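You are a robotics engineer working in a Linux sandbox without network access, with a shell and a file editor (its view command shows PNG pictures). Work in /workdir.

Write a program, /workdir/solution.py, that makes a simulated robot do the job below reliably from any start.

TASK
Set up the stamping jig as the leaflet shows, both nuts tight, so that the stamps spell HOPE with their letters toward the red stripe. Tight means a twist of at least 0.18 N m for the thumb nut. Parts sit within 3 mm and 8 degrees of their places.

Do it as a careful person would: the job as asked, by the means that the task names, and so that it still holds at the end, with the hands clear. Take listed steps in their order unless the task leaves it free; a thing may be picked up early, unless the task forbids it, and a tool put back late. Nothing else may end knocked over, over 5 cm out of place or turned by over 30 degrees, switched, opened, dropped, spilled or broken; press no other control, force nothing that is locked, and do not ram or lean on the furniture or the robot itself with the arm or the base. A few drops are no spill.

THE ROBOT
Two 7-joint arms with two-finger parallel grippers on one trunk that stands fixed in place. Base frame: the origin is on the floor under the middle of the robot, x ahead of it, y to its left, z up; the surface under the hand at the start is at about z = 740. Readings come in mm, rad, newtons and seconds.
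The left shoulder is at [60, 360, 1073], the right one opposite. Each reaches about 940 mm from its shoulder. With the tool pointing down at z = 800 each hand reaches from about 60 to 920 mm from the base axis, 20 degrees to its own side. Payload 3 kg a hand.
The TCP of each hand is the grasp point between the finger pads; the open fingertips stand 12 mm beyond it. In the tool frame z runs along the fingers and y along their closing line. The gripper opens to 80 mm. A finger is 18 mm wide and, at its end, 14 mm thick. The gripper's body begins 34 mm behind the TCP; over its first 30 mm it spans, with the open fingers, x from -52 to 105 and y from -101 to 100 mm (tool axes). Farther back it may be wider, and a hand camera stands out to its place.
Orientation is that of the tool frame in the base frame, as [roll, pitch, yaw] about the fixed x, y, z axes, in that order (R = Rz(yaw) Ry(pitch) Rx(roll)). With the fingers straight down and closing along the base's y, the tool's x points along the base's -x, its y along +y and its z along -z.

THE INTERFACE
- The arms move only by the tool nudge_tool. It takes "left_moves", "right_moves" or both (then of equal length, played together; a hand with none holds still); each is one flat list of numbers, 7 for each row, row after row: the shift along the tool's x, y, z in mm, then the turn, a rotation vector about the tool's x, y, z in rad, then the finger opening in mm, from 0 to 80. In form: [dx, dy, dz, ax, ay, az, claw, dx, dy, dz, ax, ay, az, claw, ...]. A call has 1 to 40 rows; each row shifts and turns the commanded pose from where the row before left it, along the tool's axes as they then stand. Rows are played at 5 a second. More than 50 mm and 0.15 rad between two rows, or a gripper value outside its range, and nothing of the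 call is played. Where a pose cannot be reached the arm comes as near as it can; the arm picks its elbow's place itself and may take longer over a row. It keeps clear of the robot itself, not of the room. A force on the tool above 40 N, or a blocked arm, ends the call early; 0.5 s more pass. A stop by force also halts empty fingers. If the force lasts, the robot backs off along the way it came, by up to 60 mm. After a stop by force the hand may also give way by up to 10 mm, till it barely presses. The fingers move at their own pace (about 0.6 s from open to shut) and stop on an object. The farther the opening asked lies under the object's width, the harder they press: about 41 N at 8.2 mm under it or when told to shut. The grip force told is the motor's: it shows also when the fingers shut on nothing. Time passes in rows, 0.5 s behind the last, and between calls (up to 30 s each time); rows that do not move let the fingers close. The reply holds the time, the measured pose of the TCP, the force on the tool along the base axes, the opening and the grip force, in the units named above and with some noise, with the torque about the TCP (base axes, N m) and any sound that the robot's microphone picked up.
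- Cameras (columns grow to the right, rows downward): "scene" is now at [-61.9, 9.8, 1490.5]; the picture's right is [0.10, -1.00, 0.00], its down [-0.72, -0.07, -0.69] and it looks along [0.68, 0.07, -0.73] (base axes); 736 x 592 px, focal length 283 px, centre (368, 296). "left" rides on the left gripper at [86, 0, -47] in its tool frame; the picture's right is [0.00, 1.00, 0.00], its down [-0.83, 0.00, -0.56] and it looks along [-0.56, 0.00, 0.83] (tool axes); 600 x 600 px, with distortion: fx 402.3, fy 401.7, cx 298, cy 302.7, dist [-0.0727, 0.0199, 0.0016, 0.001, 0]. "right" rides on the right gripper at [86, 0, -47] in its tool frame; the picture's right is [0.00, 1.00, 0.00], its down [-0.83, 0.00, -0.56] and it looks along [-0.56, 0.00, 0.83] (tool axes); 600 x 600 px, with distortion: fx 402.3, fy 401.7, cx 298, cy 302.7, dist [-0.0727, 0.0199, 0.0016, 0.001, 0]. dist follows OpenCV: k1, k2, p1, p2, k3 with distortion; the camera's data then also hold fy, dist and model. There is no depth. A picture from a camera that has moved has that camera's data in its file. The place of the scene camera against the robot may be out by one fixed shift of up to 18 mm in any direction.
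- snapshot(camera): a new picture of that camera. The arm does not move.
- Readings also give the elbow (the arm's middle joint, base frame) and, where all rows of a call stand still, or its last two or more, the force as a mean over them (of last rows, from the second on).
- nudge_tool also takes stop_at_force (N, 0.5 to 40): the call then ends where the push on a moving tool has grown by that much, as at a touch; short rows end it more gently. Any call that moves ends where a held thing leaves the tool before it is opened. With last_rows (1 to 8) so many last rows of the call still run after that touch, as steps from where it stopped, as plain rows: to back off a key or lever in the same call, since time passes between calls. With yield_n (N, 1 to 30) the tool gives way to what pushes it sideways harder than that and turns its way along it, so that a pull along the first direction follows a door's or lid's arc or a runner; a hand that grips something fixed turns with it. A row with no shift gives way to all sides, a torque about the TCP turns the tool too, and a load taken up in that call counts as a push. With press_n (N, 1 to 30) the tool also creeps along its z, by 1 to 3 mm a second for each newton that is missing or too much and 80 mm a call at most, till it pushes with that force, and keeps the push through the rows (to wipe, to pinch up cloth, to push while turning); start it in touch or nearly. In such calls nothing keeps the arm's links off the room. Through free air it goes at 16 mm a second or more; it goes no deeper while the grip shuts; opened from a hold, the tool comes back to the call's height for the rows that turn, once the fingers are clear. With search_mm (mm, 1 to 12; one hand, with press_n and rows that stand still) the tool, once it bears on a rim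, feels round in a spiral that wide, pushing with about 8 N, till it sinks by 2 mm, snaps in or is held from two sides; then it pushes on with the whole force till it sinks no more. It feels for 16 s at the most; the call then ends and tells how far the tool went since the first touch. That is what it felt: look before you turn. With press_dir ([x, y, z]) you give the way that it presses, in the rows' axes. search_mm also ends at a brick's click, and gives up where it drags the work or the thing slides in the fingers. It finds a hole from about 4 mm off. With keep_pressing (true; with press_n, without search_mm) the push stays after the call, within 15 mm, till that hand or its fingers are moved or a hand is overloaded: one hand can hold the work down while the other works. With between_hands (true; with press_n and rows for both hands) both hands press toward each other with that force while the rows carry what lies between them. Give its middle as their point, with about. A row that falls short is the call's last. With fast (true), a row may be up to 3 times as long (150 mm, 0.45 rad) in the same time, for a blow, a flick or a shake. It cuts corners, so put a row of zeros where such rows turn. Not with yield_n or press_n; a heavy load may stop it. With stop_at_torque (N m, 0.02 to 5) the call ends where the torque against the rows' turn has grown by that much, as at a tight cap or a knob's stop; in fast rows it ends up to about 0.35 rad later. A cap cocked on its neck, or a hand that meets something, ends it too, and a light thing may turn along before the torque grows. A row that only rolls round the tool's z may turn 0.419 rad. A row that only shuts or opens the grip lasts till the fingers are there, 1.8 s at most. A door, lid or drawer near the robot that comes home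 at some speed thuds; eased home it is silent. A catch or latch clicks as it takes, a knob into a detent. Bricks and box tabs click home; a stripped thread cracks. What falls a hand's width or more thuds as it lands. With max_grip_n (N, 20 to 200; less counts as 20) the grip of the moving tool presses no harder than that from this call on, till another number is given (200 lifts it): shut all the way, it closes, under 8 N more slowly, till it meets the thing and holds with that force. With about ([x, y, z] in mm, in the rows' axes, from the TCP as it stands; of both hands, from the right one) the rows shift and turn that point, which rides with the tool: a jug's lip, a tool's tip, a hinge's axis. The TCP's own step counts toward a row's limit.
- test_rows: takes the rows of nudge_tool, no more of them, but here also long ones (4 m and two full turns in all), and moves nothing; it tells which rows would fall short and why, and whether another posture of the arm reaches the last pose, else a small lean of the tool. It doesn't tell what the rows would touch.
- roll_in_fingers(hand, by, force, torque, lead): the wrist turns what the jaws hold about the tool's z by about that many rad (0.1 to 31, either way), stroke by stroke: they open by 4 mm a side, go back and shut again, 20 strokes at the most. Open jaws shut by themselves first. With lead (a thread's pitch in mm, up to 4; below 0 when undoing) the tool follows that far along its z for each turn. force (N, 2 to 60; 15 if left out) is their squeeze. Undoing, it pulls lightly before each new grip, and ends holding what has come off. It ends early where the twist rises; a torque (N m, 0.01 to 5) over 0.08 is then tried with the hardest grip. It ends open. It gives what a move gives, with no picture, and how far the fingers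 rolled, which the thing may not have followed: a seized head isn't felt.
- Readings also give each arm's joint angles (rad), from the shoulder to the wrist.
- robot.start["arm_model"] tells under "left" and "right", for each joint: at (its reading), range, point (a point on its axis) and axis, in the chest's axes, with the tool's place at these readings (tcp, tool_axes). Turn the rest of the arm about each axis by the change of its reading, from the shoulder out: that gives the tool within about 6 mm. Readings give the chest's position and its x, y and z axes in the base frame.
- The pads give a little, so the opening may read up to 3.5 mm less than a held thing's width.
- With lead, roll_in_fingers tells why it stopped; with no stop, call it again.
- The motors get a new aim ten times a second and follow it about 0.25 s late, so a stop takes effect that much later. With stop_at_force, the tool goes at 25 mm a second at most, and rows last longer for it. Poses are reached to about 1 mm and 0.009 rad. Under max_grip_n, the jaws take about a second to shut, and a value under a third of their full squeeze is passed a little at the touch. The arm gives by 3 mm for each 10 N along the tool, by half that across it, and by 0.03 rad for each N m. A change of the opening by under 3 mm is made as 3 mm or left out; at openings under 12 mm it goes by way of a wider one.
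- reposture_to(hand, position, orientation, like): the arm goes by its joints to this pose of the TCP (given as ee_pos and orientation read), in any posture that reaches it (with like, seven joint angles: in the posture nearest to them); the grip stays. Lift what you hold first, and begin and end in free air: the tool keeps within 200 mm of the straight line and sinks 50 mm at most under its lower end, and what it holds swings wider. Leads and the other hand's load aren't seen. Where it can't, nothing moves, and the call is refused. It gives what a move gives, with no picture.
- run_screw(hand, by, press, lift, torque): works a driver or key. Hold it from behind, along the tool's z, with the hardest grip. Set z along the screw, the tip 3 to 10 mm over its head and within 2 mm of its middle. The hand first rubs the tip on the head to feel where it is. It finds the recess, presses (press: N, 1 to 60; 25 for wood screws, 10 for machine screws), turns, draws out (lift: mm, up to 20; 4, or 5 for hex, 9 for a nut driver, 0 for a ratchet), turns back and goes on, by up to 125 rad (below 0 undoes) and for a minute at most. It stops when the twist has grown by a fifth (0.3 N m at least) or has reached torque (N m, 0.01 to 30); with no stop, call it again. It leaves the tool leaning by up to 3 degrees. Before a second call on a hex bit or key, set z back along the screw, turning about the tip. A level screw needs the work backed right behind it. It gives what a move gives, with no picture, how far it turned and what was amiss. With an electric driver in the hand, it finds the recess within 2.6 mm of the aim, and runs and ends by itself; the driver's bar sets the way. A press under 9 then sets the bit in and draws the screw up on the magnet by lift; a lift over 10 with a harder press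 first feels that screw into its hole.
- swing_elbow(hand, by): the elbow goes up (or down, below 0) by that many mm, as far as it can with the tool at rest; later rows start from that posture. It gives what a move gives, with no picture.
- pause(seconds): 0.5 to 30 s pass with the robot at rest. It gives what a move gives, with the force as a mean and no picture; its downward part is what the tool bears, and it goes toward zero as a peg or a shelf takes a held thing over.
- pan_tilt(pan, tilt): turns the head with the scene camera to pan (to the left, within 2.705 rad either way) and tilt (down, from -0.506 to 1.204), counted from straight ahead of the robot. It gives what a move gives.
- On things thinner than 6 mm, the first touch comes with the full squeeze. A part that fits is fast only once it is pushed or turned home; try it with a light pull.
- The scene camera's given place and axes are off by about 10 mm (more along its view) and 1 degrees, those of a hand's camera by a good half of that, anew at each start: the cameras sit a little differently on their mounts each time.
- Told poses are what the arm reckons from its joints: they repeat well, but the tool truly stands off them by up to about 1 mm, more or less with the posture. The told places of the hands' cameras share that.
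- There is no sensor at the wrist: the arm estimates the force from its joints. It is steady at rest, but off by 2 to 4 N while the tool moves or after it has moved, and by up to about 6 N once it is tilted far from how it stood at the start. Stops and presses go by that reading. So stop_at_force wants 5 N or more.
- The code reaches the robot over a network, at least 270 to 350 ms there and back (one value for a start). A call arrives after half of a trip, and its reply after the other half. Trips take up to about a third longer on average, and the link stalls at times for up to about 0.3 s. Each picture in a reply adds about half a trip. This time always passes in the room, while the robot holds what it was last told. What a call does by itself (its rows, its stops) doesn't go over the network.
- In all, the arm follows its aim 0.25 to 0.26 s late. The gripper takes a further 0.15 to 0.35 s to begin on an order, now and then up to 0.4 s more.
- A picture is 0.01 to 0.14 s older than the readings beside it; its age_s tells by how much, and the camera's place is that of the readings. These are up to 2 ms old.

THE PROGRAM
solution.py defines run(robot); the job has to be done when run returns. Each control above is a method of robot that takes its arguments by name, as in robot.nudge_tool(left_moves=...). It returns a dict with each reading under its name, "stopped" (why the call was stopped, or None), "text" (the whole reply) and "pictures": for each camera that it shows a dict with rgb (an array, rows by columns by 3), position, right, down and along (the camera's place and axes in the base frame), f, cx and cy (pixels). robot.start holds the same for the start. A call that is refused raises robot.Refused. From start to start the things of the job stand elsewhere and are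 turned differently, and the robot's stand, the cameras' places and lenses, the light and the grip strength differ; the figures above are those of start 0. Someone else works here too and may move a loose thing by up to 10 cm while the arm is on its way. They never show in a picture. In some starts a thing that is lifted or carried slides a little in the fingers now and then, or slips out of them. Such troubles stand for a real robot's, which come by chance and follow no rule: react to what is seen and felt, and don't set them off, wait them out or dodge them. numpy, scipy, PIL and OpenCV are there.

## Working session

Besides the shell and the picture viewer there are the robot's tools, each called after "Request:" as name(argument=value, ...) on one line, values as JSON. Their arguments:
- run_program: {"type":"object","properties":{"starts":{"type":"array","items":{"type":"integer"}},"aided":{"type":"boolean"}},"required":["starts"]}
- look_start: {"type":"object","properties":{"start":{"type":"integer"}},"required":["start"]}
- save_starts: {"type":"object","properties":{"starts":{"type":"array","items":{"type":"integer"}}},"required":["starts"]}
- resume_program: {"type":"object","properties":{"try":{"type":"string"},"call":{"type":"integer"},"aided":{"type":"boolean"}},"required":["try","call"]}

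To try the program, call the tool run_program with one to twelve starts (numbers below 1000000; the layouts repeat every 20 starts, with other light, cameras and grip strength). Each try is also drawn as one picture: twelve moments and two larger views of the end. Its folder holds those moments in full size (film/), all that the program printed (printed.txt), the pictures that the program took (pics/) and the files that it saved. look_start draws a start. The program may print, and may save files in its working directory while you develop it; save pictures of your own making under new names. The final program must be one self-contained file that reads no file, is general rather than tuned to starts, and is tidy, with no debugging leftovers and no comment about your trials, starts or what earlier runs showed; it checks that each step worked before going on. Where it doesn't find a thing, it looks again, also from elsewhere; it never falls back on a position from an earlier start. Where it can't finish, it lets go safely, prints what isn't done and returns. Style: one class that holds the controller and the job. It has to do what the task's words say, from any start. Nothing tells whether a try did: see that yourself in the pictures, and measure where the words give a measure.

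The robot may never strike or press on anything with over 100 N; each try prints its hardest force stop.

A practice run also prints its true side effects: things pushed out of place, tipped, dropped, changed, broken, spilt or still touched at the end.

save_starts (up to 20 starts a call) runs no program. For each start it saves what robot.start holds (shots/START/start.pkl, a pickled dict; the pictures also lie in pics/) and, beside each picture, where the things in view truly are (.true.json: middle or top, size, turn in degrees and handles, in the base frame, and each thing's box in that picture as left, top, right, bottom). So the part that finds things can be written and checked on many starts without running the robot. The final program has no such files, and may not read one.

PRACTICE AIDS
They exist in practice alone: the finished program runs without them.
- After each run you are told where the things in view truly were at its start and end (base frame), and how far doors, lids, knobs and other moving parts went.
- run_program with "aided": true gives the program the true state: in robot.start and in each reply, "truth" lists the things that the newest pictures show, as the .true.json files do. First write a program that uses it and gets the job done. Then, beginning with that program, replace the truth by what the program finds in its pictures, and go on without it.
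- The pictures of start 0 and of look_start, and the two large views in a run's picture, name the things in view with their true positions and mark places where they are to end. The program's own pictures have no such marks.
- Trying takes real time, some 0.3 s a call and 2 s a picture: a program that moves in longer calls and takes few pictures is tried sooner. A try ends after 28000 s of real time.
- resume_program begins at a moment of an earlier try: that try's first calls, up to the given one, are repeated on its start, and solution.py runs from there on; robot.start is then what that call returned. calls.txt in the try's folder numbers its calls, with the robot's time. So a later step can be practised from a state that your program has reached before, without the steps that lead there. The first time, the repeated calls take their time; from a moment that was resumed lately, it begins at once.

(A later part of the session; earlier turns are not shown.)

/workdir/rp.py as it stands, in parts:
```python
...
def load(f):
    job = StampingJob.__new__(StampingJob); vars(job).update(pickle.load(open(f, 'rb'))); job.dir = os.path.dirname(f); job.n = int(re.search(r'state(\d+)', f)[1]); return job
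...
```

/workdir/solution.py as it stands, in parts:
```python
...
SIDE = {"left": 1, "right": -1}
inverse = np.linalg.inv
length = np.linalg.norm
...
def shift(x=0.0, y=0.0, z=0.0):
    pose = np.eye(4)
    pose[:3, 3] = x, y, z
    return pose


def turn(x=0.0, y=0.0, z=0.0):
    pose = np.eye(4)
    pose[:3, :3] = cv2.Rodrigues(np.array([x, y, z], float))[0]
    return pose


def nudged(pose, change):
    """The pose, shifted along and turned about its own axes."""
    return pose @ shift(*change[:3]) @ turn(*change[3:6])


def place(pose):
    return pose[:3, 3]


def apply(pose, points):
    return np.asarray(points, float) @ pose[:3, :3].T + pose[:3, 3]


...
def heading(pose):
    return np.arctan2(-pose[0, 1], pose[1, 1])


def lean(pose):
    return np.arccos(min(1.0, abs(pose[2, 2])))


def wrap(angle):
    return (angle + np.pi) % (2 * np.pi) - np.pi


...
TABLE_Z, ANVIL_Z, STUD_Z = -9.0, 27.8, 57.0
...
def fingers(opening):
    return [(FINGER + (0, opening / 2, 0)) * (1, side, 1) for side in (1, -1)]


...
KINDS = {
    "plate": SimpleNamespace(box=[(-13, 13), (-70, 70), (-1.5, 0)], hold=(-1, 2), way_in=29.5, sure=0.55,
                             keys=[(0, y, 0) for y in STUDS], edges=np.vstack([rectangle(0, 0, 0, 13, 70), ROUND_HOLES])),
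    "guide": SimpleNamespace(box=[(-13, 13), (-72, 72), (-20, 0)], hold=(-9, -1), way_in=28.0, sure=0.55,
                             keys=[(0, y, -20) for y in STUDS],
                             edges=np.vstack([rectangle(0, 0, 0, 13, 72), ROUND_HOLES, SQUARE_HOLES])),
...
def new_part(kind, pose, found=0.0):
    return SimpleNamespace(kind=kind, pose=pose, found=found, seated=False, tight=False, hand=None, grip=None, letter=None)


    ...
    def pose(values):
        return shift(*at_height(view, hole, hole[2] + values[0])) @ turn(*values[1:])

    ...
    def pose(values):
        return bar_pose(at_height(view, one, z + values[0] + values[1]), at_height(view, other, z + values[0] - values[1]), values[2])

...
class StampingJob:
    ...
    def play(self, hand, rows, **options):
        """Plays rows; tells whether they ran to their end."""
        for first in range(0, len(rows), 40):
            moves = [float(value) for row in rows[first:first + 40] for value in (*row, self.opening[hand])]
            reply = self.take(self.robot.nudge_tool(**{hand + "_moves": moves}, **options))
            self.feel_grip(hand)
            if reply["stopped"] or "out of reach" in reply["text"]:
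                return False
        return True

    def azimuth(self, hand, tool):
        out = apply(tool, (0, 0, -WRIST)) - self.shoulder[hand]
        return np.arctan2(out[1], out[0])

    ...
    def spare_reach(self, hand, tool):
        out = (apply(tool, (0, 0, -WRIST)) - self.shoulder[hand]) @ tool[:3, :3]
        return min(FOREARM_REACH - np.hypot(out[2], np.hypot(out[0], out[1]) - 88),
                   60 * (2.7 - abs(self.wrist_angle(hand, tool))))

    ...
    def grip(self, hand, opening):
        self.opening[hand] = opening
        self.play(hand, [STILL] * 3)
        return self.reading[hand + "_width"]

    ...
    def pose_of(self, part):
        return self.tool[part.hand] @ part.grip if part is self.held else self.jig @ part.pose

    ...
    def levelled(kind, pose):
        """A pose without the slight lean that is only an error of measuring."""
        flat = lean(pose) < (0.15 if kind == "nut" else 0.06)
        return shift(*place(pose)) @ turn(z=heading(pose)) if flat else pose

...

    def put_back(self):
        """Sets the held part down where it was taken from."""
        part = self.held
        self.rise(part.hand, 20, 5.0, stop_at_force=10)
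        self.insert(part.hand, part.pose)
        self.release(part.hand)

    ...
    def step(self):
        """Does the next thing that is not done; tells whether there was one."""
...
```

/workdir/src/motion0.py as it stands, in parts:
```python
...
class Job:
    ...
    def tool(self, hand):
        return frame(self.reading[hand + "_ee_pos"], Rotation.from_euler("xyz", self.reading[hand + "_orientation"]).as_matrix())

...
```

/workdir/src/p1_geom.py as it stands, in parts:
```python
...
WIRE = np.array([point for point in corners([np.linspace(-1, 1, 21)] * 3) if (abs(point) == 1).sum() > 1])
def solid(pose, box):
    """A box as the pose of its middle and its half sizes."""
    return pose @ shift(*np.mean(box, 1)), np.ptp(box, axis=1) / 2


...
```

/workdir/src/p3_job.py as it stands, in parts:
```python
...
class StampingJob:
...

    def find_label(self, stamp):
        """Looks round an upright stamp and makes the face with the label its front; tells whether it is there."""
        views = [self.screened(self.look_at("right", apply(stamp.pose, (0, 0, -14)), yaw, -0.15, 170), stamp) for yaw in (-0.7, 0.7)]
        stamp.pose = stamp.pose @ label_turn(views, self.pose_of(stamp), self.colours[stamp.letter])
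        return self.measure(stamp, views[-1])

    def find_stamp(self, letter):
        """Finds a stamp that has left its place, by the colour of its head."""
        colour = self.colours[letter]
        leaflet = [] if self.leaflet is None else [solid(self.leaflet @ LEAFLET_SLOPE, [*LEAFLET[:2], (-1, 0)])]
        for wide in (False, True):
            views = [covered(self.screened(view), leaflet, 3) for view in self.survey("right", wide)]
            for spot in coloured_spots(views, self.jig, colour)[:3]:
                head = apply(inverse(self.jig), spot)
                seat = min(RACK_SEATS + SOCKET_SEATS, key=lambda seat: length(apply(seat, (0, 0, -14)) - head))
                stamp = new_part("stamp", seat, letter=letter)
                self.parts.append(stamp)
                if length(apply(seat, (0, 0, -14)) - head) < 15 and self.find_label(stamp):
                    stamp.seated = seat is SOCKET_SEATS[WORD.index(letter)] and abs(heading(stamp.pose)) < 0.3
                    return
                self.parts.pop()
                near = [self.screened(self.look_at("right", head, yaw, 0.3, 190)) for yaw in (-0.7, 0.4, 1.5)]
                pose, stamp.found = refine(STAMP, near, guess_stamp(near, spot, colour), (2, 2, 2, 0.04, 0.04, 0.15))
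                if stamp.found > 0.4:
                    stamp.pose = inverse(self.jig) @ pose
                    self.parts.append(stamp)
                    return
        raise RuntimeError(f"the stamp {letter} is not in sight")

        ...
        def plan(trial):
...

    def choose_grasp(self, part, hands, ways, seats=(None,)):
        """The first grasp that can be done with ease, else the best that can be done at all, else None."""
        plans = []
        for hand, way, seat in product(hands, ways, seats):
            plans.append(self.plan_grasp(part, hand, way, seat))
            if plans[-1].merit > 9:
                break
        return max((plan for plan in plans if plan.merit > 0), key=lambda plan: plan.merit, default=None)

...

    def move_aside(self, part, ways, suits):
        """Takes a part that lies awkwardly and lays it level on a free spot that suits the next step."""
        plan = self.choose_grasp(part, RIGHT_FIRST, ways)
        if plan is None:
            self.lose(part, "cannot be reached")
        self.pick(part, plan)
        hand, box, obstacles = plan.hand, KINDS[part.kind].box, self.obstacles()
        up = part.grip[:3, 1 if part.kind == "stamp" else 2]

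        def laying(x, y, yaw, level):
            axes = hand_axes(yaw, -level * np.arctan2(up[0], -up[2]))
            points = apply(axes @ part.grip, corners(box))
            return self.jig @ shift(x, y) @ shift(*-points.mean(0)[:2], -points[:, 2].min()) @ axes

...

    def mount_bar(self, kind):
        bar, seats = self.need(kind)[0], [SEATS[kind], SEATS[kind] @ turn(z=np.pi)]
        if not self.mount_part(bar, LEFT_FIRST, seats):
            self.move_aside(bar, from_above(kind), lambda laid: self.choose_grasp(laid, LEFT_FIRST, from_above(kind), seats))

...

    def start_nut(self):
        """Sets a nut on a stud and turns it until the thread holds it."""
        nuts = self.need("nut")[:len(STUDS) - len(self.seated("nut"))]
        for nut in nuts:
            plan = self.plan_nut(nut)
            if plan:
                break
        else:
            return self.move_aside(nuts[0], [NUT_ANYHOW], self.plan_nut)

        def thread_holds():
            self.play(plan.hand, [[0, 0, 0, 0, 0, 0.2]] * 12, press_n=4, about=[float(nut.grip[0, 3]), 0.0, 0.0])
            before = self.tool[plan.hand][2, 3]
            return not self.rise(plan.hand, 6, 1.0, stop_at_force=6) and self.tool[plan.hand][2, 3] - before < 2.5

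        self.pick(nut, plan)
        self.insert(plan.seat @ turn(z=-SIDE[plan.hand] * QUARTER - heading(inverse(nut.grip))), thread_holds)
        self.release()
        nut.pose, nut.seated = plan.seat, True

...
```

```bash
cd /workdir && for f in build.sh src/dev.py exp.py rp.py sm.py lg.sh mock.py mklay.py t6.py t11.py; do echo "=== $f"; cat $f; done
```

```text
=== build.sh
cd /workdir/src; cat p1_geom.py p2_models.py p3_job.py ${1:-dev.py} > ../solution.py; python -m py_compile ../solution.py
=== src/dev.py


# ================================================================ development wrapper
import pickle, time, traceback, os
np.set_printoptions(suppress=True, precision=2, linewidth=200)
LOG = open("log.txt", "w", buffering=1)
def log(*a): print(*a, file=LOG)
def brief(x):
    if isinstance(x, np.ndarray) and x.shape == (4, 4): return f"<{place(x).round(1)} yaw{np.degrees(heading(x)):.1f} lean{np.degrees(lean(x)):.1f}>"
    if hasattr(x, "kind"): return f"{x.kind}{'' if x.letter is None else WORD[x.letter]}{brief(x.pose)}"
    if isinstance(x, SimpleNamespace): return f"view{getattr(x, 'n', '')}"
    if isinstance(x, (list, tuple)): return "(" + ",".join(brief(v) for v in x[:8]) + ")"
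    if isinstance(x, (float, np.floating)): return f"{x:.2f}"
    if isinstance(x, np.ndarray) and x.size > 8: return "arr"
    return str(x).replace("\n", "")
class Tap:
    def __init__(s, robot, n=0):
        s.r = robot; s.n = n; s.start = robot.start; s.Refused = robot.Refused; s.t = 0; s.truth = []
    def __getattr__(s, name):
        def call(**kw):
            out = getattr(s.r, name)(**kw); s.n += 1; s.t = out.get("time_s", s.t)
            if name == "snapshot": s.pic = out["pictures"]; s.truth = out.get("truth", [])
            else:
                h = kw.get("hand") or ("left" if "left_moves" in kw else "right")
                ex = {k: v for k, v in out.items() if not k.startswith(("left_", "right_", "chest", "head", "left j", "right j", "stopped in")) and k not in ("stopped", "text", "time_s", "truth", "pictures")}
                o = {k: v for k, v in kw.items() if "moves" not in k}
                log(f"        #{s.n} t{s.t} {name[:5]} {h[0]} rows{len(kw.get(h + '_moves', [])) // 7} {o or ''} p{out[h + '_ee_pos']} F{out[h + '_force']} T{out[h + '_wrist_torque']} w{out[h + '_width']}/{out[h + '_finger_force']} q7 {out[h + '_joint angles'][6]}", (out["stopped"] or "")[:70], ex or "")
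            return out
        return call
DEPTH = [0]
def traced(name, fn):
    def wrapper(self, *a, **k):
        ind = " " * DEPTH[0]; log(f"{ind}> {name}{brief(a)} #{self.robot.n}"); DEPTH[0] += 1; t0 = time.process_time()
        if name in SAVE: pickle.dump({k: v for k, v in vars(self).items() if k != "robot"}, open(f"state{self.robot.n}_{name}.pkl", "wb"))
        try: out = fn(self, *a, **k)
        except Setback as e: log(f"{ind}! {name}: {e}"); raise
        finally: DEPTH[0] -= 1
        extra = ""
        if name == "check_grip": extra = f"grip {place(self.held.grip)} pitch {np.degrees(np.arctan2(self.held.grip[0, 2], -self.held.grip[2, 2])):.1f} roll {np.degrees(self.held.grip[1, 2]):.1f} found {self.held.found:.2f} at {brief(inverse(self.jig) @ a[1].tool @ self.held.grip)} " + truth_of(self, self.held.kind, a[1].tool @ self.held.grip)
        if name == "measure": extra = f"{a[0].found:.2f} " + brief(a[0]) + truth_of(self, a[0].kind, self.pose_of(a[0]))
        if name in ("follow_jig", "calibrate", "find_jig"): extra = brief(self.jig)
        if name in ("find_loose", "read_stamps"): extra = " ".join(brief(p) + f"{p.found:.2f}" for p in self.parts if not p.seated and (p.kind == "stamp") == (name == "read_stamps"))
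        log(f"{ind}< {name} {brief(out) if out is not None else ''} {extra} cpu{time.process_time() - t0:.1f}")
        return out
    return wrapper
def truth_of(self, kind, pose):
    mid = apply(pose, (0, 0, KINDS[kind].box[2][0] / 2)); ts = [t for t in self.robot.truth if t["name"].endswith(kind)]
    if not ts: return ""
    t = min(ts, key=lambda t: length(mid - t["centre"]))
    return f" ERR{(mid - t['centre']).round(1)} tilt{t['tilt']} yaw{t['yaw']}"
SAVE = ("step", "insert", "mount_part", "mount_nut", "screw_on", "tighten", "check_grip", "measure", "follow_jig", "find_loose", "mount_stamp", "recover")
SKIP = ("take", "play", "azimuth", "wrist_angle", "spare_reach", "track", "follow", "rise", "obstacles", "clearance", "parking", "pose_of", "hidden", "behind_leaflet", "loose", "look", "look_at", "cross", "grip", "travel", "run", "seated", "forget", "feel_grip")
for _n, _f in list(vars(StampingJob).items()):
    if type(_f).__name__ == "function" and not _n.startswith("_") and _n not in SKIP: setattr(StampingJob, _n, traced(_n, _f))
_look = StampingJob.look
def look(self, hand):
    view = _look(self, hand); view.n = self.robot.n
    pic = dict(self.robot.pic[hand]); pic["rgb"] = cv2.imencode(".png", pic["rgb"])[1]
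    pickle.dump(dict(pic=pic, hand=hand, truth=self.robot.truth, reading={k: v for k, v in self.reading.items() if k != "pictures"}), open(f"view{view.n}.pkl", "wb"))
    return view
StampingJob.look = look
RESUME = None
def run(robot):
    try:
        if RESUME is None: StampingJob(Tap(robot)).run()
        else:
            job = StampingJob.__new__(StampingJob); vars(job).update(pickle.load(open(RESUME[0], "rb")))
            job.robot = Tap(robot, int(RESUME[0].split("state")[1].split("_")[0]))
            exec(RESUME[1], {**globals(), "job": job, "robot": robot})
    except Exception as e:
        log(traceback.format_exc()); print("EXC", repr(e))
=== exp.py
import sys,re
state,code=sys.argv[1],open(sys.argv[2]).read()
s=''.join(open(f'src/{n}.py').read() for n in ('p1_geom','p2_models','p3_job','dev'))
s=s.replace('RESUME = None',f'RESUME = ({"/workdir/runs/"+state!r}, {code!r})')
open('solution.py','w').write(s)
=== rp.py
import pickle, glob, os, re, sys
exec(compile(''.join(open(f'/workdir/src/{n}.py').read() for n in ('p1_geom', 'p2_models', 'p3_job')), 'job', 'exec'))
np.set_printoptions(suppress=True, precision=2, linewidth=200)
def log(*a): pass
def rd(d): return glob.glob(f'/workdir/runs/{d}')[0] if '/' not in d else d
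def states(d, name='*'): return sorted(glob.glob(f'{rd(d)}/state*_{name}.pkl'), key=lambda f: (int(re.search(r'state(\d+)', f)[1]), os.path.getmtime(f)))
def load(f):
    job = StampingJob.__new__(StampingJob); vars(job).update(pickle.load(open(f, 'rb'))); job.dir = os.path.dirname(f); job.n = int(re.search(r'state(\d+)', f)[1]); return job
def getview(job, n=None):
    n = n or job.n
    v = pickle.load(open(f'{job.dir}/view{n}.pkl', 'rb')); pic = v['pic']; pic['rgb'] = cv2.imdecode(pic['rgb'], 1)
    job.robot = SimpleNamespace(snapshot=lambda camera: dict(pictures={camera: pic}))
    if 'reading' in v: job.reading = v['reading']
    view = job.look(v['hand']); view.truth = v['truth']; view.hand = v['hand']; view.rgb = pic['rgb']; view.n = n
    return view
def draw(view, shapes=(), scale=2, crop=None, mask=True):
    im = cv2.resize(view.rgb[..., ::-1], None, fx=scale, fy=scale, interpolation=cv2.INTER_CUBIC)
    if mask:
        cs, _ = cv2.findContours(cv2.resize(view.open, None, fx=scale, fy=scale, interpolation=cv2.INTER_NEAREST), cv2.RETR_LIST, cv2.CHAIN_APPROX_SIMPLE); cv2.drawContours(im, cs, -1, (255, 0, 255), 1)
    allp = []
    for (shape, pose), col in zip(shapes, [(0, 255, 0), (0, 0, 255), (255, 255, 0), (0, 255, 255)] * 9):
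        px, ac, seen = edge_pixels(view, carried(inverse(view.eye) @ pose, shape))
        for p in px[seen]: cv2.circle(im, tuple(((p + .5) * scale - .5).round().astype(int)), 1, col, -1); allp.append(p)
    if crop and allp:
        lo = np.maximum(np.min(allp, 0) - crop, 0) * scale; hi = (np.max(allp, 0) + crop) * scale; im = im[int(lo[1]):int(hi[1]), int(lo[0]):int(hi[0])]
    return im
def sheet(ims, path, cols=3, size=500):
    out = []
    for im in ims:
        k = size / max(im.shape[:2]); im = cv2.resize(im, None, fx=k, fy=k, interpolation=cv2.INTER_AREA); c = np.zeros((size, size, 3), np.uint8); c[:im.shape[0], :im.shape[1]] = im[:size, :size]; out.append(c)
    out += [0 * out[0]] * (-len(out) % cols)
    cv2.imwrite(path, np.vstack([np.hstack(out[i:i + cols]) for i in range(0, len(out), cols)]))
=== sm.py
import sys,glob,re
for d in sorted(glob.glob(f'/workdir/runs/{sys.argv[1]}*'),key=lambda d:int(d.split('start')[1])):
    L=open(d+'/log.txt').read().split('\n'); ev=[]; n=0; lows=None; kind=''
    for i,l in enumerate(L):
        s=l.strip(); m=re.match(r'#(\d+) ',s)
        if m: n=int(m[1])
        if s.startswith('> pick('): kind=re.search(r',(\w+)<',s)[1]; ev.append('|'+kind[:1]+kind[5:6]*(kind.startswith('stamp'))+s[7].upper().lower())
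        if s.startswith('> insert'): lows=0
        if s.startswith('> lower_to') and lows is not None: lows+=1
        if s.startswith(('< insert','! insert')):
            if lows>1: ev.append(f'PROBE{lows}#{n}')
            lows=None
        if s.startswith('> set_aside'): ev.append('aside')
        if s.startswith('! step'): ev.append(f'!!#{n} '+s[8:])
        m=re.match(r'kept (\S+) moved (\S+)',s)
        if m and float(m[2])>float(m[1])+.12: ev.append(f'slide#{n}')
        if ' roll_' in s:
            r=re.search(r"rolled': ([\d.]+)",s); ev.append(f"r{float(r[1]):.0f}"+('T' if 'rose to' in s else 'S'+re.search(r'about ([\d.]+)',s)[1] if 'about' in s else ''))
        if s.startswith('Traceback'): ev.append('TRACE')
    T='\n'.join(L); jf=[float(x) for x in re.findall(r'jig found (\S+)',T)]; gf=[float(x) for x in re.findall(r'< check_grip.*?found (\S+)',T)]
    print(d.split('/')[-1][4:],' '.join(ev),f'jig{min(jf or [1]):.2f} grip{min(gf or [1]):.2f}')
=== lg.sh
# compact log: lg.sh run [from-regex] [to-regex]
sed -n "/${2:-.}/,/${3:-ZZZZ}/p" /workdir/runs/$1/log.txt | grep -v "^ *> \(check_grip\|follow_jig\|settle\|lower_to\|measure\|plan_grasp\|step\|release\|need\)" | sed 's/  */ /g; s/ nudge//; s/ rows/ r/; s/cpu[0-9.]*//; s/{.stopped in row.*//; s/, /,/g; s/: the force on the tool changed by as.*/ TOUCH/; s/stopped in row/row/; s/ (\(left\|right\) hand)//; s/{.stop_at_force.: 6}/saf/; s/ lean0.0//g; s/ yaw-\?0.0>/>/g' | grep -v "^ \?< \(settle\|release\|pick\|insert\|step\|mount_[a-z]*\) *\(True\)\? *$" | cut -c1-${W:-180}
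=== mock.py
"""Kinematic stand-in for the robot with perfect perception: checks the planning only."""
import sys, os, pickle, json, glob, numpy as np, runpy
os.makedirs('/tmp/mock', exist_ok=True); os.chdir('/tmp/mock')
src = ''.join(open(f'/workdir/src/{n}.py').read() for n in ('p1_geom', 'p2_models', 'p3_job'))
exec(compile(src, 'job', 'exec'))
open('/tmp/mock/job', 'w').write(src)
def log(*a): pass
LAY = pickle.load(open('/workdir/layouts.pkl', 'rb'))
class Mock:
    class Refused(Exception): pass
    def __init__(s, n):
        s.start = pickle.load(open(f'/workdir/shots/{n}/start.pkl', 'rb')); s.t = 0; s.n = 0
        s.pose = {h: shift(*s.start[h + '_ee_pos']) @ turn(*Rotation.from_euler('xyz', s.start[h + '_orientation']).as_rotvec()) for h in SIDE}
        s.w = dict(left=80., right=80.); s.q7 = {h: s.start[h + '_joint angles'][6] for h in SIDE}; s.job = None; s.worst = 99
    def read(s, **k):
        out = dict(stopped=None, text='', time_s=s.t, **k)
        for h in SIDE:
            out[h + '_ee_pos'] = place(s.pose[h]).tolist(); out[h + '_orientation'] = Rotation.from_matrix(s.pose[h][:3, :3]).as_euler('xyz').tolist()
            out[h + '_width'] = s.w[h]; out[h + '_joint angles'] = [0] * 6 + [s.q7[h]]
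        return out
    def nudge_tool(s, left_moves=None, right_moves=None, **o):
        h = 'left' if left_moves else 'right'; rows = np.reshape(left_moves or right_moves, (-1, 7)); assert 1 <= len(rows) <= 40
        for r in rows:
            assert length(r[:3]) <= 50 and (length(r[3:6]) <= 0.15 or (length(r[3:5]) == 0 and abs(r[5]) <= .419)) and 0 <= r[6] <= 80, r
            s.pose[h] = nudged(s.pose[h], r); s.t += .2
            q = SIDE[h] * (heading(s.pose[h]) - s.job.azimuth(h, s.pose[h])) + .15; s.q7[h] += wrap(q - s.q7[h])
            assert -3.65 < s.q7[h] < 2.08, ('q7', h, s.q7[h])
            s.worst = min(s.worst, s.job.spare_reach(h, s.pose[h]))
            s.w[h] = r[6] if r[6] > 0 else s.width
        s.t += .9; s.n += 1
        if 'stop_at_force' in o and s.job.held: s.pose[h] = shift(z=2.4) @ s.pose[h]
        out = s.read()
        if 'stop_at_force' in o and s.job.held: out['stopped'] = 'force'
        return out
    def roll_in_fingers(s, **k): s.t += 150; out = s.read(); out['stopped'] = 'the twist at the wrist rose to the torque asked for'; out['fingers rolled'] = 36; return out
    def pause(s, **k): return s.read()
def make(n, lay=None):
    lay = lay or LAY[n]; robot = Mock(n); robot.truth = []
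    class J(StampingJob):
        def look(s, hand): robot.t += .4; return SimpleNamespace(tool=s.tool[hand])
        def find_jig(s): s.jig = lay['jig']
        def hidden(s, view, subject=None): return view
        def follow_jig(s, view): pass
        def measure(s, part, view): return True
        def check_grip(s, hand, view): pass
        def find_loose(s, views):
            if not getattr(s, 'once', 0): s.parts += [new_part(k, p.copy(), 1) for k, p in lay['parts']]; s.once = 1
        def pick(s, hand, part, grasp, opening):
            robot.width = 2 * KINDS[part.kind].box[0][1]
            s.said.append(f"{part.kind[0]}{hand[0].upper()}" + (f"(yaw{np.degrees(heading(s.pose_of(part) @ grasp)):.0f},lean{np.degrees(lean(s.pose_of(part) @ grasp)):.0f},o{opening:.0f})" if abs(lean(grasp)) > .02 or part.kind == 'nut' else ''))
            return StampingJob.pick(s, hand, part, grasp, opening)
    g = globals()
    g['guess_jig'] = lambda *a: lay['jig']; g['hand_eye'] = lambda *a: (np.eye(4), lay['jig'], 1); g['guess_leaflet'] = lambda *a: lay['leaflet']
    g['letter_match'] = lambda view, pose, letter: float(letter == dict(zip(RACK_SLOTS, 'OEHP'))[round((inverse(lay['jig']) @ pose)[1, 3])])
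    job = J(robot); robot.job = job; job.said = []
    return job, robot
if __name__ == '__main__':
    import traceback, time
    for n in map(int, sys.argv[1:]) if sys.argv[1:] else sorted(LAY):
        job, robot = make(n); t0 = time.time(); res = 'ok'
        try: job.run()
        except Setback as e: res = 'SETBACK ' + str(e) + ' ' + '>'.join(f.name for f in traceback.extract_tb(e.__traceback__)[2:])
        print(n, res, f't{robot.t:.0f} calls{robot.n} spare{robot.worst:.0f} cpu{time.time() - t0:.0f}', ' '.join(job.said), flush=True)
=== mklay.py
import pickle, numpy as np
from data import *
exec(open('src/p1_geom.py').read())
LAY={}
for s in sorted(DIRS):
    T=truth(s); g=lambda n:[t for t in T if n in t['name']]
    j=[t for t in T if t['name']=='stamping jig'][0]; jig=shift(j['centre'][0],j['centre'][1],749)
    L=g('leaflet')[0]; yaw=np.radians(L['yaw']+90)
    leaf=shift(L['centre'][0],L['centre'][1],740)@turn(z=yaw)@shift(-L['size'][1]/2+4.5)
    parts=[]
    for t in g('plate')+g('guide')+g('nut'):
        k=t['name'].split()[-1]; c=np.array(t['centre'])-place(jig); tilt=np.radians(t['tilt'])
        if k=='nut':
            out=np.array([np.sign(c[0]-30)*(abs(c[0]-30)>108), np.sign(c[1])*(abs(c[1])>278),0.]); 
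            R=turn(*np.cross((0,0,1),out)/max(1,length(out))*tilt)
            parts.append((k,shift(*c)@R@shift(z=7)))
            if t['tilt']: print(s,'nut',c,t['tilt'],'leaflet x',(inverse(leaf)@jig@shift(*c))[:2,3].round())
        else:
            parts.append((k,shift(*c)@turn(z=np.radians(t['yaw']+90))@shift(z=t['size'][2]/2)))
            if t['tilt'] or (k=='guide' and abs(c[0]-45)>3): print(s,k,c,t['yaw'],t['tilt'])
    LAY[s]=dict(jig=jig,leaflet=leaf,parts=parts)
    assert len(parts)==4,(s,len(parts))
pickle.dump(LAY,open('layouts.pkl','wb'))
=== t6.py
from rp import *
import rp, collections
rp.log=lambda *a: out.append(' '.join(map(str,a)))
E=collections.defaultdict(list)
for d in sorted(glob.glob('/workdir/runs/'+sys.argv[1]+'*')):
    g=None; last=None
    for f in states(d,'check_grip'):
        job=load(f); P=job.held; out=[]
        key=(P.kind,P.letter,tuple(place(P.pose).round()))
        if key==last: P.grip=g
        last=key; g0=P.grip
        v=getview(job)
        try: job.check_grip(v.hand,v)
        except Setback as e: print(d[-2:],job.n,e,out)
        g=P.grip
        mid=apply(v.tool@g,(0,0,KINDS[P.kind].box[2][0]/2))
        t=min([t for t in v.truth if P.kind in t['name']],key=lambda t:length(mid-t['centre']))
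        e=mid-t['centre']; dl=np.degrees(lean(v.tool@g))-t['tilt']; E[P.kind].append((*e,dl,P.found))
        if abs(e).max()>1.9 or abs(dl)>1.8 or P.found<.5: print(d[-2:],job.n,P.kind,place(g0),place(g),e.round(1),round(dl,1),out[0])
for k,e in E.items(): print(k,len(e),np.mean(e,0),np.std(e,0),np.min(e,0)[-1])
=== t11.py
from rp import *
import rp, collections
from multiprocessing import Pool
def work(f):
    cv2.setNumThreads(1)
    out=[]; rp.log=lambda *a: out.append(' '.join(map(str,a)))
    job=load(f); P=job.held; v=getview(job)
    if P.kind=='stamp' and (inverse(job.jig)@job.pose_of(P))[2,3]<108 and abs((inverse(job.jig)@job.pose_of(P))[0,3])<20: return []
    try: job.check_grip(v.hand,v)
    except Setback as e: return [(P.kind,f,'REF',9,9,out[-1])]
    ref=P.grip.copy(); rng=np.random.default_rng(job.n); res=[]
    for k in range(2):
        x,z,p=rng.uniform(-1,1,3)*((6,5,.2) if P.kind=='nut' else (8,12,.2))*((1,1,0),(.2,.2,.7))[k]
        P.grip=shift(x,0,z+PAD)@turn(y=p)@shift(z=-PAD)@ref
        try: job.check_grip(v.hand,v)
        except Setback as e: pass
        keys=KINDS[P.kind].keys; e=abs(apply(P.grip,keys)-apply(ref,keys)).max(0)
        res.append((P.kind,f,np.round((x,z,p),2),max(e[:2]),e[2],out[-1]))
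    return res
if __name__=='__main__':
    fs=[f for d in sorted(glob.glob('/workdir/runs/'+sys.argv[1]+'*')) for f in states(d,'check_grip')]
    R=[r for rs in Pool(os.cpu_count()).map(work,fs[::int(sys.argv[2])]) for r in rs]
    for k in KINDS:
        e=np.array([r[3:5] for r in R if r[0]==k]); print(k,len(e),np.percentile(e,[50,90,97],axis=0).T.round(2).tolist())
    for r in R:
        if r[3]>1.5 or r[4]>2: print(r[0],r[1][19:-15],r[2],round(r[3],1),round(r[4],1),r[5])
```

```bash
cd /workdir && cat > src/final.py <<'EOF'


def run(robot):
    StampingJob(robot).run()
EOF
cat > src/dev.py <<'EOF'


# ================================================================ development wrapper
import pickle, time, traceback, os
np.set_printoptions(suppress=True, precision=2, linewidth=200)
LOG = open("log.txt", "w", buffering=1)
def log(*a): print(*a, file=LOG)
def brief(x):
    if isinstance(x, np.ndarray) and x.shape == (4, 4): return f"<{place(x).round(1)} yaw{np.degrees(heading(x)):.1f} lean{np.degrees(lean(x)):.1f}>"
    if hasattr(x, "kind"): return f"{x.kind}{x.letter or ''}{brief(x.pose)}"
    if hasattr(x, "merit"): return f"plan[{x.hand[0]} {brief(x.grasp)} o{x.opening:.0f} m{x.merit:.1f}]"
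    if isinstance(x, SimpleNamespace): return f"view{getattr(x, 'n', '')}"
    if isinstance(x, (list, tuple)): return "(" + ",".join(brief(v) for v in x[:8]) + ")"
    if isinstance(x, (float, np.floating)): return f"{x:.2f}"
    if isinstance(x, np.ndarray) and x.size > 8: return "arr"
    if isinstance(x, dict) or callable(x): return "."
    return str(x).replace("\n", "")
class Tap:
    def __init__(s, robot, n=0):
        s.r = robot; s.n = n; s.start = robot.start; s.Refused = robot.Refused; s.t = 0; s.truth = []; s.hook = None
    def __getattr__(s, name):
        def call(**kw):
            if s.hook: s.hook(name, kw)
            out = getattr(s.r, name)(**kw); s.n += 1; s.t = out.get("time_s", s.t)
            if name == "snapshot": s.pic = out["pictures"]; s.truth = out.get("truth", [])
            else:
                h = kw.get("hand") or ("left" if "left_moves" in kw else "right")
                ex = {k: v for k, v in out.items() if not k.startswith(("left_", "right_", "chest", "head", "left j", "right j", "stopped in")) and k not in ("stopped", "text", "time_s", "truth", "pictures")}
                o = {k: v for k, v in kw.items() if "moves" not in k}
                log(f"        #{s.n} t{s.t} {name[:5]} {h[0]} rows{len(kw.get(h + '_moves', [])) // 7} {o or ''} p{out[h + '_ee_pos']} F{out[h + '_force']} T{out[h + '_wrist_torque']} w{out[h + '_width']}/{out[h + '_finger_force']} q7 {out[h + '_joint angles'][6]}", (out["stopped"] or "")[:70], ex or "", "OUTOFREACH" * ("out of reach" in out["text"]))
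            return out
        return call
DEPTH = [0]
def traced(name, fn):
    def wrapper(self, *a, **k):
        ind = " " * DEPTH[0]; log(f"{ind}> {name}{brief(a) if name != 'attempt' else ''} #{self.robot.n}"); DEPTH[0] += 1; t0 = time.process_time()
        if name in SAVE: pickle.dump({k: v for k, v in vars(self).items() if k != "robot"}, open(f"state{self.robot.n}_{name}.pkl", "wb"))
        try: out = fn(self, *a, **k)
        except RuntimeError as e: log(f"{ind}! {name}: {e}"); raise
        finally: DEPTH[0] -= 1
        extra = ""
        if name == "check_grip": extra = f"grip {place(self.held.grip)} pitch {np.degrees(np.arctan2(self.held.grip[0, 2], -self.held.grip[2, 2])):.1f} roll {np.degrees(self.held.grip[1, 2]):.1f} found {self.held.found:.2f} at {brief(inverse(self.jig) @ a[0].tool @ self.held.grip)} " + truth_of(self, self.held.kind, a[0].tool @ self.held.grip)
        if name in ("measure", "tighten"): extra = f"{a[0].found:.2f} " + brief(a[0]) + truth_of(self, a[0].kind, self.pose_of(a[0]))
        if name in ("follow_jig", "calibrate", "find_jig"): extra = brief(self.jig) + f" found {FOUND[0]:.2f}"
        if name in ("find_loose", "read_stamps", "find_stamp"): extra = " ".join(brief(p) + f"{p.found:.2f}" for p in self.parts if not p.seated and (p.kind == "stamp") == (name != "find_loose"))
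        log(f"{ind}< {name} {brief(out) if out is not None else ''} {extra} cpu{time.process_time() - t0:.1f}")
        return out
    return wrapper
def truth_of(self, kind, pose):
    mid = apply(pose, (0, 0, KINDS[kind].box[2][0] / 2)); ts = [t for t in self.robot.truth if kind in t["name"].split()]
    if not ts: return ""
    t = min(ts, key=lambda t: length(mid - t["centre"]))
    return f" ERR{(mid - t['centre']).round(1)} tilt{t['tilt']} yaw{t['yaw']}"
SAVE = ("attempt", "insert", "pick", "tighten", "check_grip", "measure", "follow_jig", "find_loose")
TRACE = SAVE + ("lower_to", "settle", "find_jig", "calibrate", "need", "read_stamps", "find_label", "find_stamp", "confirm", "choose_grasp", "release", "put_back", "move", "move_aside", "prepare", "mount_bar", "start_nut", "mount_stamp", "inspect")
for _n in TRACE: setattr(StampingJob, _n, traced(_n, getattr(StampingJob, _n)))
FOUND = [0]
_fit, _letters = fit, read_letters
def fit(*a):
    out = _fit(*a); FOUND[0] = out[1]; return out
def read_letters(*a):
    out = _letters(*a); log("letters", out); return out
_look = StampingJob.look
def look(self, hand):
    view = _look(self, hand); view.n = self.robot.n
    pic = dict(self.robot.pic[hand]); pic["rgb"] = cv2.imencode(".png", pic["rgb"])[1]
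    pickle.dump(dict(pic=pic, hand=hand, truth=self.robot.truth, reading={k: v for k, v in self.reading.items() if k != "pictures"}), open(f"view{view.n}.pkl", "wb"))
    return view
StampingJob.look = look
RESUME = None
FAULTS = None
def run(robot):
    try:
        if RESUME is None:
            job = StampingJob(Tap(robot))
            if FAULTS: exec(FAULTS, {**globals(), "job": job, "robot": robot})
            job.run()
        else:
            job = StampingJob.__new__(StampingJob); vars(job).update(pickle.load(open(RESUME[0], "rb")))
            job.robot = Tap(robot, int(RESUME[0].split("state")[1].split("_")[0]))
            exec(RESUME[1], {**globals(), "job": job, "robot": robot})
    except Exception as e:
        log(traceback.format_exc()); print("EXC", repr(e))
EOF
cat > mock.py <<'EOF'
"""Kinematic stand-in for the robot with perfect perception: checks the planning only."""
import sys, os, pickle, json, glob, numpy as np
os.makedirs('/tmp/mock', exist_ok=True); os.chdir('/tmp/mock')
src = ''.join(open(f'/workdir/src/{n}.py').read() for n in ('p1_geom', 'p2_models', 'p3_job'))
exec(compile(src, 'job', 'exec'))
open('/tmp/mock/job', 'w').write(src)
np.set_printoptions(suppress=True, precision=1, linewidth=200)
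LAY = pickle.load(open('/workdir/layouts.pkl', 'rb'))
class Mock:
    class Refused(Exception): pass
    def __init__(s, n):
        s.start = pickle.load(open(f'/workdir/shots/{n}/start.pkl', 'rb')); s.t = 0; s.n = 0
        s.pose = {h: shift(*s.start[h + '_ee_pos']) @ turn(*Rotation.from_euler('xyz', s.start[h + '_orientation']).as_rotvec()) for h in SIDE}
        s.w = dict(left=80., right=80.); s.q7 = {h: s.start[h + '_joint angles'][6] for h in SIDE}; s.job = None; s.worst = 99; s.threaded = False
    def read(s, **k):
        out = dict(stopped=None, text='', time_s=s.t, **k)
        for h in SIDE:
            out[h + '_ee_pos'] = place(s.pose[h]).tolist(); out[h + '_orientation'] = Rotation.from_matrix(s.pose[h][:3, :3]).as_euler('xyz').tolist()
            out[h + '_width'] = s.w[h]; out[h + '_joint angles'] = [0] * 6 + [s.q7[h]]
        return out
    def low(s, h):
        job = s.job; z0 = job.jig[2, 3]
        def floor(p): q = apply(inverse(job.jig), p); return z0 + np.where((abs(q[:, 0] - 30) < 110) & (abs(q[:, 1]) < 280), 0, TABLE_Z)
        pts = np.vstack([apply(p, WIRE * hf) for p, hf in fingers(s.w[h], s.pose[h]) + ([solid(s.pose[h] @ job.held.grip, KINDS[job.held.kind].box)] if job.held else [])])
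        return (pts[:, 2] - floor(pts)).min()
    def nudge_tool(s, left_moves=None, right_moves=None, **o):
        h = 'left' if left_moves else 'right'; rows = np.reshape(left_moves or right_moves, (-1, 7)); assert 1 <= len(rows) <= 40
        stopped = None; s.t += .9; s.n += 1
        if 'press_n' in o: s.threaded = True
        elif s.threaded: s.threaded = False; out = s.read(); out['stopped'] = 'force'; return out
        for r in rows:
            assert length(r[:3]) <= 50 and (length(r[3:6]) <= 0.15 or (length(r[3:5]) == 0 and abs(r[5]) <= .419)) and 0 <= r[6] <= 80, r
            z = s.pose[h][2, 3]; s.pose[h] = nudged(s.pose[h], r); s.t += .2
            q = SIDE[h] * (heading(s.pose[h]) - s.job.azimuth(h, s.pose[h])) + .15; s.q7[h] += wrap(q - s.q7[h])
            assert -3.65 < s.q7[h] < 2.08, ('q7', h, s.q7[h])
            s.worst = min(s.worst, s.job.spare_reach(h, s.pose[h]))
            s.w[h] = r[6] if r[6] > 0 else s.width
            if 'stop_at_force' in o and s.pose[h][2, 3] < z:
                job = s.job; d = s.low(h)
                if job.held and getattr(job, 'target', None) is not None: d = min(d, (s.pose[h] @ job.held.grip)[2, 3] - (job.jig @ job.target)[2, 3])
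                if d < 0: s.pose[h] = shift(z=-d) @ s.pose[h]; stopped = 'force'; break
        out = s.read(); out['stopped'] = stopped
        return out
    def roll_in_fingers(s, by, **k):
        s.t += 80; out = s.read(); s.rolled = getattr(s, 'rolled', 0) + 1
        out['fingers rolled'] = 18 if by > 5 else .3
        if s.rolled % 3 != 1: out['stopped'] = 'the twist at the wrist rose to the torque asked for'
        return out
    def pause(s, **k): return s.read()
def make(n, lay=None):
    lay = lay or LAY[n]; robot = Mock(n); robot.truth = []
    class J(StampingJob):
        def look(s, hand): robot.t += .4; return SimpleNamespace(tool=s.tool[hand])
        def find_jig(s): s.jig = lay['jig']
        def screened(s, view, subject=None): return view
        def follow_jig(s, view): pass
        def measure(s, part, view): return True
        def check_grip(s, view): pass
        def find_loose(s, views):
            if not getattr(s, 'once', 0): s.parts += [new_part(k, levelled(k, p.copy()), 1) for k, p in lay['parts']]; s.once = 1
        def insert(s, seat, *a):
            s.target = seat
            try: return StampingJob.insert(s, seat, *a)
            finally: s.target = None
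        def move_aside(s, part, *a):
            StampingJob.move_aside(s, part, *a); s.said.append(f'aside{place(part.pose)[:2].round()}')
        def pick(s, part, plan):
            robot.width = 2 * KINDS[part.kind].box[0][1]; tool = s.pose_of(part) @ plan.grasp
            s.said.append(f"{part.kind[0]}{part.letter or ''}{plan.hand[0]}" + (f"(yaw{np.degrees(heading(tool)):.0f},lean{np.degrees(lean(tool)):.0f},o{plan.opening:.0f},m{plan.merit:.1f})" if lean(tool) > .02 or part.kind == 'nut' or plan.merit < 11 else ''))
            return StampingJob.pick(s, part, plan)
        def attempt(s, step):
            try: step()
            except RuntimeError as e:
                import traceback
                s.said.append('!!' + str(e) + ' ' + '>'.join(f.name for f in traceback.extract_tb(e.__traceback__)[1:])); s.fails = getattr(s, 'fails', 0) + 1
                if s.fails > 1: raise
                return False
            return True
    g = globals()
    g['guess_jig'] = lambda *a: lay['jig']; g['hand_eye'] = lambda *a: (np.eye(4), lay['jig'], 1); g['guess_leaflet'] = lambda *a: lay['leaflet']
    g['read_letters'] = lambda view, stamps, word: (('OEHP' if abs((inverse(lay['jig']) @ stamps[0])[0, 3]) > 30 else 'HOPE'), 1)
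    g['head_colour'] = lambda *a: 0; g['refine'] = lambda shape, views, pose, *a: (pose, 1); g['label_turn'] = lambda *a: turn(z=getattr(job, 'spin', 0))
    g['print'] = lambda *a: job.said.append(' '.join(map(str, a)))
    job = J(robot); robot.job = job; job.said = []
    return job, robot
def one(n):
    import time; cv2.setNumThreads(1)
    job, robot = make(n); t0 = time.time()
    try: job.run()
    except RuntimeError as e: pass
    sys.stdout.write(f'{n} t{robot.t:.0f} calls{robot.n} spare{robot.worst:.0f} cpu{time.time() - t0:.0f} ' + ' '.join(job.said) + '\n'); sys.stdout.flush()
if __name__ == '__main__':
    from multiprocessing import Pool
    Pool(2).map(one, list(map(int, sys.argv[1:])) if sys.argv[1:] else sorted(LAY), 1)
EOF
export OMP_NUM_THREADS=1 OPENBLAS_NUM_THREADS=1; sh build.sh && python -m pyflakes solution.py 2>&1 | head; timeout 550 python mock.py 2>&1 | tail -40
```

```text
python3.13: No module named pyflakes
2 t842 calls148 spare11 cpu17 pl(yaw90,lean20,o40,m10.7) gl(yaw90,lean25,o40,m11.0) nr(yaw18,lean0,o40,m11.4) nr(yaw90,lean0,o40,m11.5) sHr sOr sPr sEr The jig is set up and spells HOPE.
3 t840 calls148 spare12 cpu10 pl gl(yaw90,lean29,o40,m9.7) nr(yaw90,lean0,o40,m11.5) nr(yaw55,lean0,o40,m11.5) sHr sOr sPr sEr The jig is set up and spells HOPE.
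0 t833 calls148 spare14 cpu31 pl gl(yaw-88,lean9,o32,m9.0) nr(yaw128,lean0,o40,m11.5) nr(yaw68,lean0,o40,m11.5) sHr sOr sPr sEr The jig is set up and spells HOPE.
4 t178 calls59 spare12 cpu15 pl gl(yaw90,lean29,o40,m9.7) nr(yaw-159,lean26,o40,m7.7) !!no free spot for the nut start_nut>move_aside>move_aside !!the nut was put back put_back>lose
8 t458 calls84 spare3 cpu20 pl gl nr(yaw35,lean0,o40,m11.5) nr(yaw-176,lean24,o40,m2.7) !!no free spot for the nut start_nut>move_aside>move_aside !!the nut was put back put_back>lose
9 t457 calls84 spare10 cpu28 pl gl nr(yaw149,lean0,o40,m11.5) nr(yaw54,lean29,o40,m6.9) !!no free spot for the nut start_nut>move_aside>move_aside !!the nut was put back put_back>lose
10 t463 calls84 spare6 cpu23 pl gl(yaw90,lean29,o40,m9.6) nr(yaw49,lean0,o40,m11.5) nr(yaw177,lean8,o40,m10.8) !!no free spot for the nut start_nut>move_aside>move_aside !!the nut was put back put_back>lose
12 t462 calls84 spare13 cpu23 pl(yaw90,lean23,o39,m10.6) gl(yaw-88,lean10,o40,m11.1) nr(yaw179,lean0,o40,m11.3) nr(yaw160,lean17,o40,m10.3) !!no free spot for the nut start_nut>move_aside>move_aside !!the nut was put back put_back>lose
11 t862 calls152 spare-2 cpu36 pl(yaw90,lean20,o40,m10.6) gl(yaw90,lean26,o40,m11.0) nr(yaw80,lean0,o40,m11.5) nl(yaw-146,lean0,o40,m11.5) sHr(yaw90,lean23,o26,m11.1) sOr(yaw90,lean15,o26,m9.6) sPr(yaw90,lean10,o26,m11.3) sEr(yaw90,lean5,o26,m11.4) The jig is set up and spells HOPE.
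13 t835 calls148 spare17 cpu14 pl gl nr(yaw-180,lean0,o39,m8.5) nr(yaw90,lean0,o40,m11.5) sHr sOr sPr sEr The jig is set up and spells HOPE.
14 t865 calls160 spare9 cpu49 pl(yaw90,lean21,o40,m10.7) gl(yaw90,lean25,o40,m11.1) nr(yaw21,lean0,o40,m11.5) nr(yaw89,lean16,o40,m11.3) aside[ -45. -230.] nr(yaw58,lean0,o40,m11.5) sHr sOr sPr sEr The jig is set up and spells HOPE.
15 t872 calls160 spare9 cpu50 pl(yaw90,lean21,o40,m10.7) gl(yaw90,lean25,o40,m11.1) nr(yaw-180,lean0,o34,m6.9) nr(yaw170,lean18,o40,m11.3) aside[ -45. -150.] nr(yaw58,lean0,o40,m11.5) sHr sOr sPr sEr The jig is set up and spells HOPE.
16 t864 calls160 spare9 cpu39 pl(yaw90,lean21,o40,m10.7) gl nr(yaw2,lean0,o40,m11.3) nr(yaw175,lean38,o40,m11.2) aside[ -45. -190.] nr(yaw58,lean0,o40,m11.5) sHr sOr sPr sEr The jig is set up and spells HOPE.
17 t456 calls84 spare21 cpu35 pl gl nr(yaw82,lean0,o40,m11.5) nr(yaw-180,lean12,o40,m11.1) !!no free spot for the nut start_nut>move_aside>move_aside !!the nut was put back put_back>lose
18 t859 calls160 spare5 cpu35 pl gl nr(yaw90,lean0,o40,m11.5) nr(yaw127,lean9,o32,m10.6) aside[ -45. -230.] nr(yaw58,lean0,o40,m11.5) sHr sOr sPr sEr The jig is set up and spells HOPE.
19 t858 calls160 spare15 cpu49 pl gl nr(yaw55,lean0,o40,m11.5) nr(yaw176,lean35,o40,m11.2) aside[ -45. -230.] nr(yaw58,lean0,o40,m11.5) sHr sOr sPr sEr The jig is set up and spells HOPE.
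```

```bash
cd /workdir && export OMP_NUM_THREADS=1 OPENBLAS_NUM_THREADS=1; cat > t15.py <<'EOF'
import mock
from mock import *
import collections
job,robot=make(17)
orig=StampingJob.plan_nut
def pn(s,nut):
    r=orig(s,nut)
    if s.held: sys.stdout.write(f'{place(nut.pose)} {np.degrees(lean(nut.pose)):.1f} {r is not None} grip {s.held.grip[:3,2]}\n')
    return r
StampingJob.plan_nut=pn
try: job.run()
except RuntimeError: pass
sys.stdout.write(str(job.said))
EOF
timeout 500 python t15.py | head -20
```

```text
[ -42.5 -231.5   18.2] 24.4 False grip [ 0.2 -0.  -1. ]
[ -42.5 -148.5   18.2] 24.4 False grip [ 0.2 -0.  -1. ]
[ -16.6 -232.4   18.2] 24.4 False grip [ 0.2 -0.  -1. ]
[ -16.6 -147.6   18.2] 24.4 False grip [ 0.2 -0.  -1. ]
[ -46.6 -187.6   18.2] 24.4 False grip [ 0.2 -0.  -1. ]
[ -46.6 -192.4   18.2] 24.4 False grip [ 0.2 -0.  -1. ]
[ -46.6 -227.6   18.2] 24.4 False grip [ 0.2 -0.  -1. ]
[ -46.6 -232.4   18.2] 24.4 False grip [ 0.2 -0.  -1. ]
[ -46.6 -152.4   18.2] 24.4 False grip [ 0.2 -0.  -1. ]
[ -17.4 -188.4   18.2] 24.4 False grip [ 0.2 -0.  -1. ]
[ -17.4 -191.6   18.2] 24.4 False grip [ 0.2 -0.  -1. ]
[ -17.4 -228.4   18.2] 24.4 False grip [ 0.2 -0.  -1. ]
[ -17.4 -231.6   18.2] 24.4 False grip [ 0.2 -0.  -1. ]
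[ -46.6 -122.4   18.2] 24.4 False grip [ 0.2 -0.  -1. ]
[ -17.4 -151.6   18.2] 24.4 False grip [ 0.2 -0.  -1. ]
[  12.2 -189.4   18.2] 24.4 False grip [ 0.2 -0.  -1. ]
[  12.2 -190.6   18.2] 24.4 False grip [ 0.2 -0.  -1. ]
[ -47.4 -188.4   18.2] 24.4 False grip [ 0.2 -0.  -1. ]
[ -47.4 -191.6   18.2] 24.4 False grip [ 0.2 -0.  -1. ]
[ -47.4 -228.4   18.2] 24.4 False grip [ 0.2 -0.  -1. ]Exception ignored on flushing sys.stdout:
BrokenPipeError: [Errno 32] Broken pipe
```

```bash
cd /workdir && export OMP_NUM_THREADS=1 OPENBLAS_NUM_THREADS=1; sed -i 's/axes = hand_axes(yaw, -level \* np.arctan2(up\[0\], -up\[2\]))/axes = hand_axes(yaw, level * np.arctan2(up[0], -up[2]))/' src/p3_job.py; timeout 550 python mock.py 4 8 9 10 12 17 14 16 2>&1 | tail -40
```

```text
8 t880 calls164 spare2 cpu58 pl gl nr(yaw35,lean0,o40,m11.5) nr(yaw-176,lean24,o40,m2.7) aside[ -45. -150.] nl(yaw-143,lean0,o40,m11.5) sHr(yaw90,lean7,o26,m11.4) sOr(yaw90,lean2,o26,m11.5) sPr sEr The jig is set up and spells HOPE.
4 t898 calls172 spare12 cpu63 pl gl(yaw90,lean29,o40,m9.7) nr(yaw-159,lean26,o40,m7.7) aside[  15. -190.] nr(yaw175,lean0,o40,m11.3) nr(yaw157,lean5,o40,m11.0) aside[ -15. -230.] nr(yaw45,lean0,o40,m11.5) sHr sOr sPr sEr The jig is set up and spells HOPE.
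10 t866 calls160 spare6 cpu43 pl gl(yaw90,lean29,o40,m9.6) nr(yaw49,lean0,o40,m11.5) nr(yaw177,lean8,o40,m10.8) aside[  15. -190.] nr(yaw175,lean0,o40,m11.3) sHr sOr sPr sEr The jig is set up and spells HOPE.
9 t858 calls160 spare10 cpu52 pl gl nr(yaw149,lean0,o40,m11.5) nr(yaw54,lean29,o40,m6.9) aside[ -15. -230.] nr(yaw45,lean0,o40,m11.5) sHr sOr sPr sEr The jig is set up and spells HOPE.
12 t885 calls164 spare-1 cpu57 pl(yaw90,lean23,o39,m10.6) gl(yaw-88,lean10,o40,m11.1) nr(yaw179,lean0,o40,m11.3) nr(yaw160,lean17,o40,m10.3) aside[  15. -190.] nl(yaw-175,lean0,o40,m11.3) sHr sOr sPr sEr The jig is set up and spells HOPE.
17 t859 calls160 spare19 cpu60 pl gl nr(yaw82,lean0,o40,m11.5) nr(yaw-180,lean12,o40,m11.1) aside[ -15. -190.] nr(yaw27,lean0,o40,m11.5) sHr sOr sPr sEr The jig is set up and spells HOPE.
16 t864 calls160 spare9 cpu46 pl(yaw90,lean21,o40,m10.7) gl nr(yaw2,lean0,o40,m11.3) nr(yaw175,lean38,o40,m11.2) aside[ -45. -230.] nr(yaw58,lean0,o40,m11.5) sHr sOr sPr sEr The jig is set up and spells HOPE.
14 t865 calls160 spare9 cpu55 pl(yaw90,lean21,o40,m10.7) gl(yaw90,lean25,o40,m11.1) nr(yaw21,lean0,o40,m11.5) nr(yaw89,lean16,o40,m11.3) aside[ -45. -230.] nr(yaw58,lean0,o40,m11.5) sHr sOr sPr sEr The jig is set up and spells HOPE.
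```

```bash
cd /workdir && sh build.sh && mkdir -p keep/src022 && cp src/*.py keep/src022/
```

```text
(no output)
```

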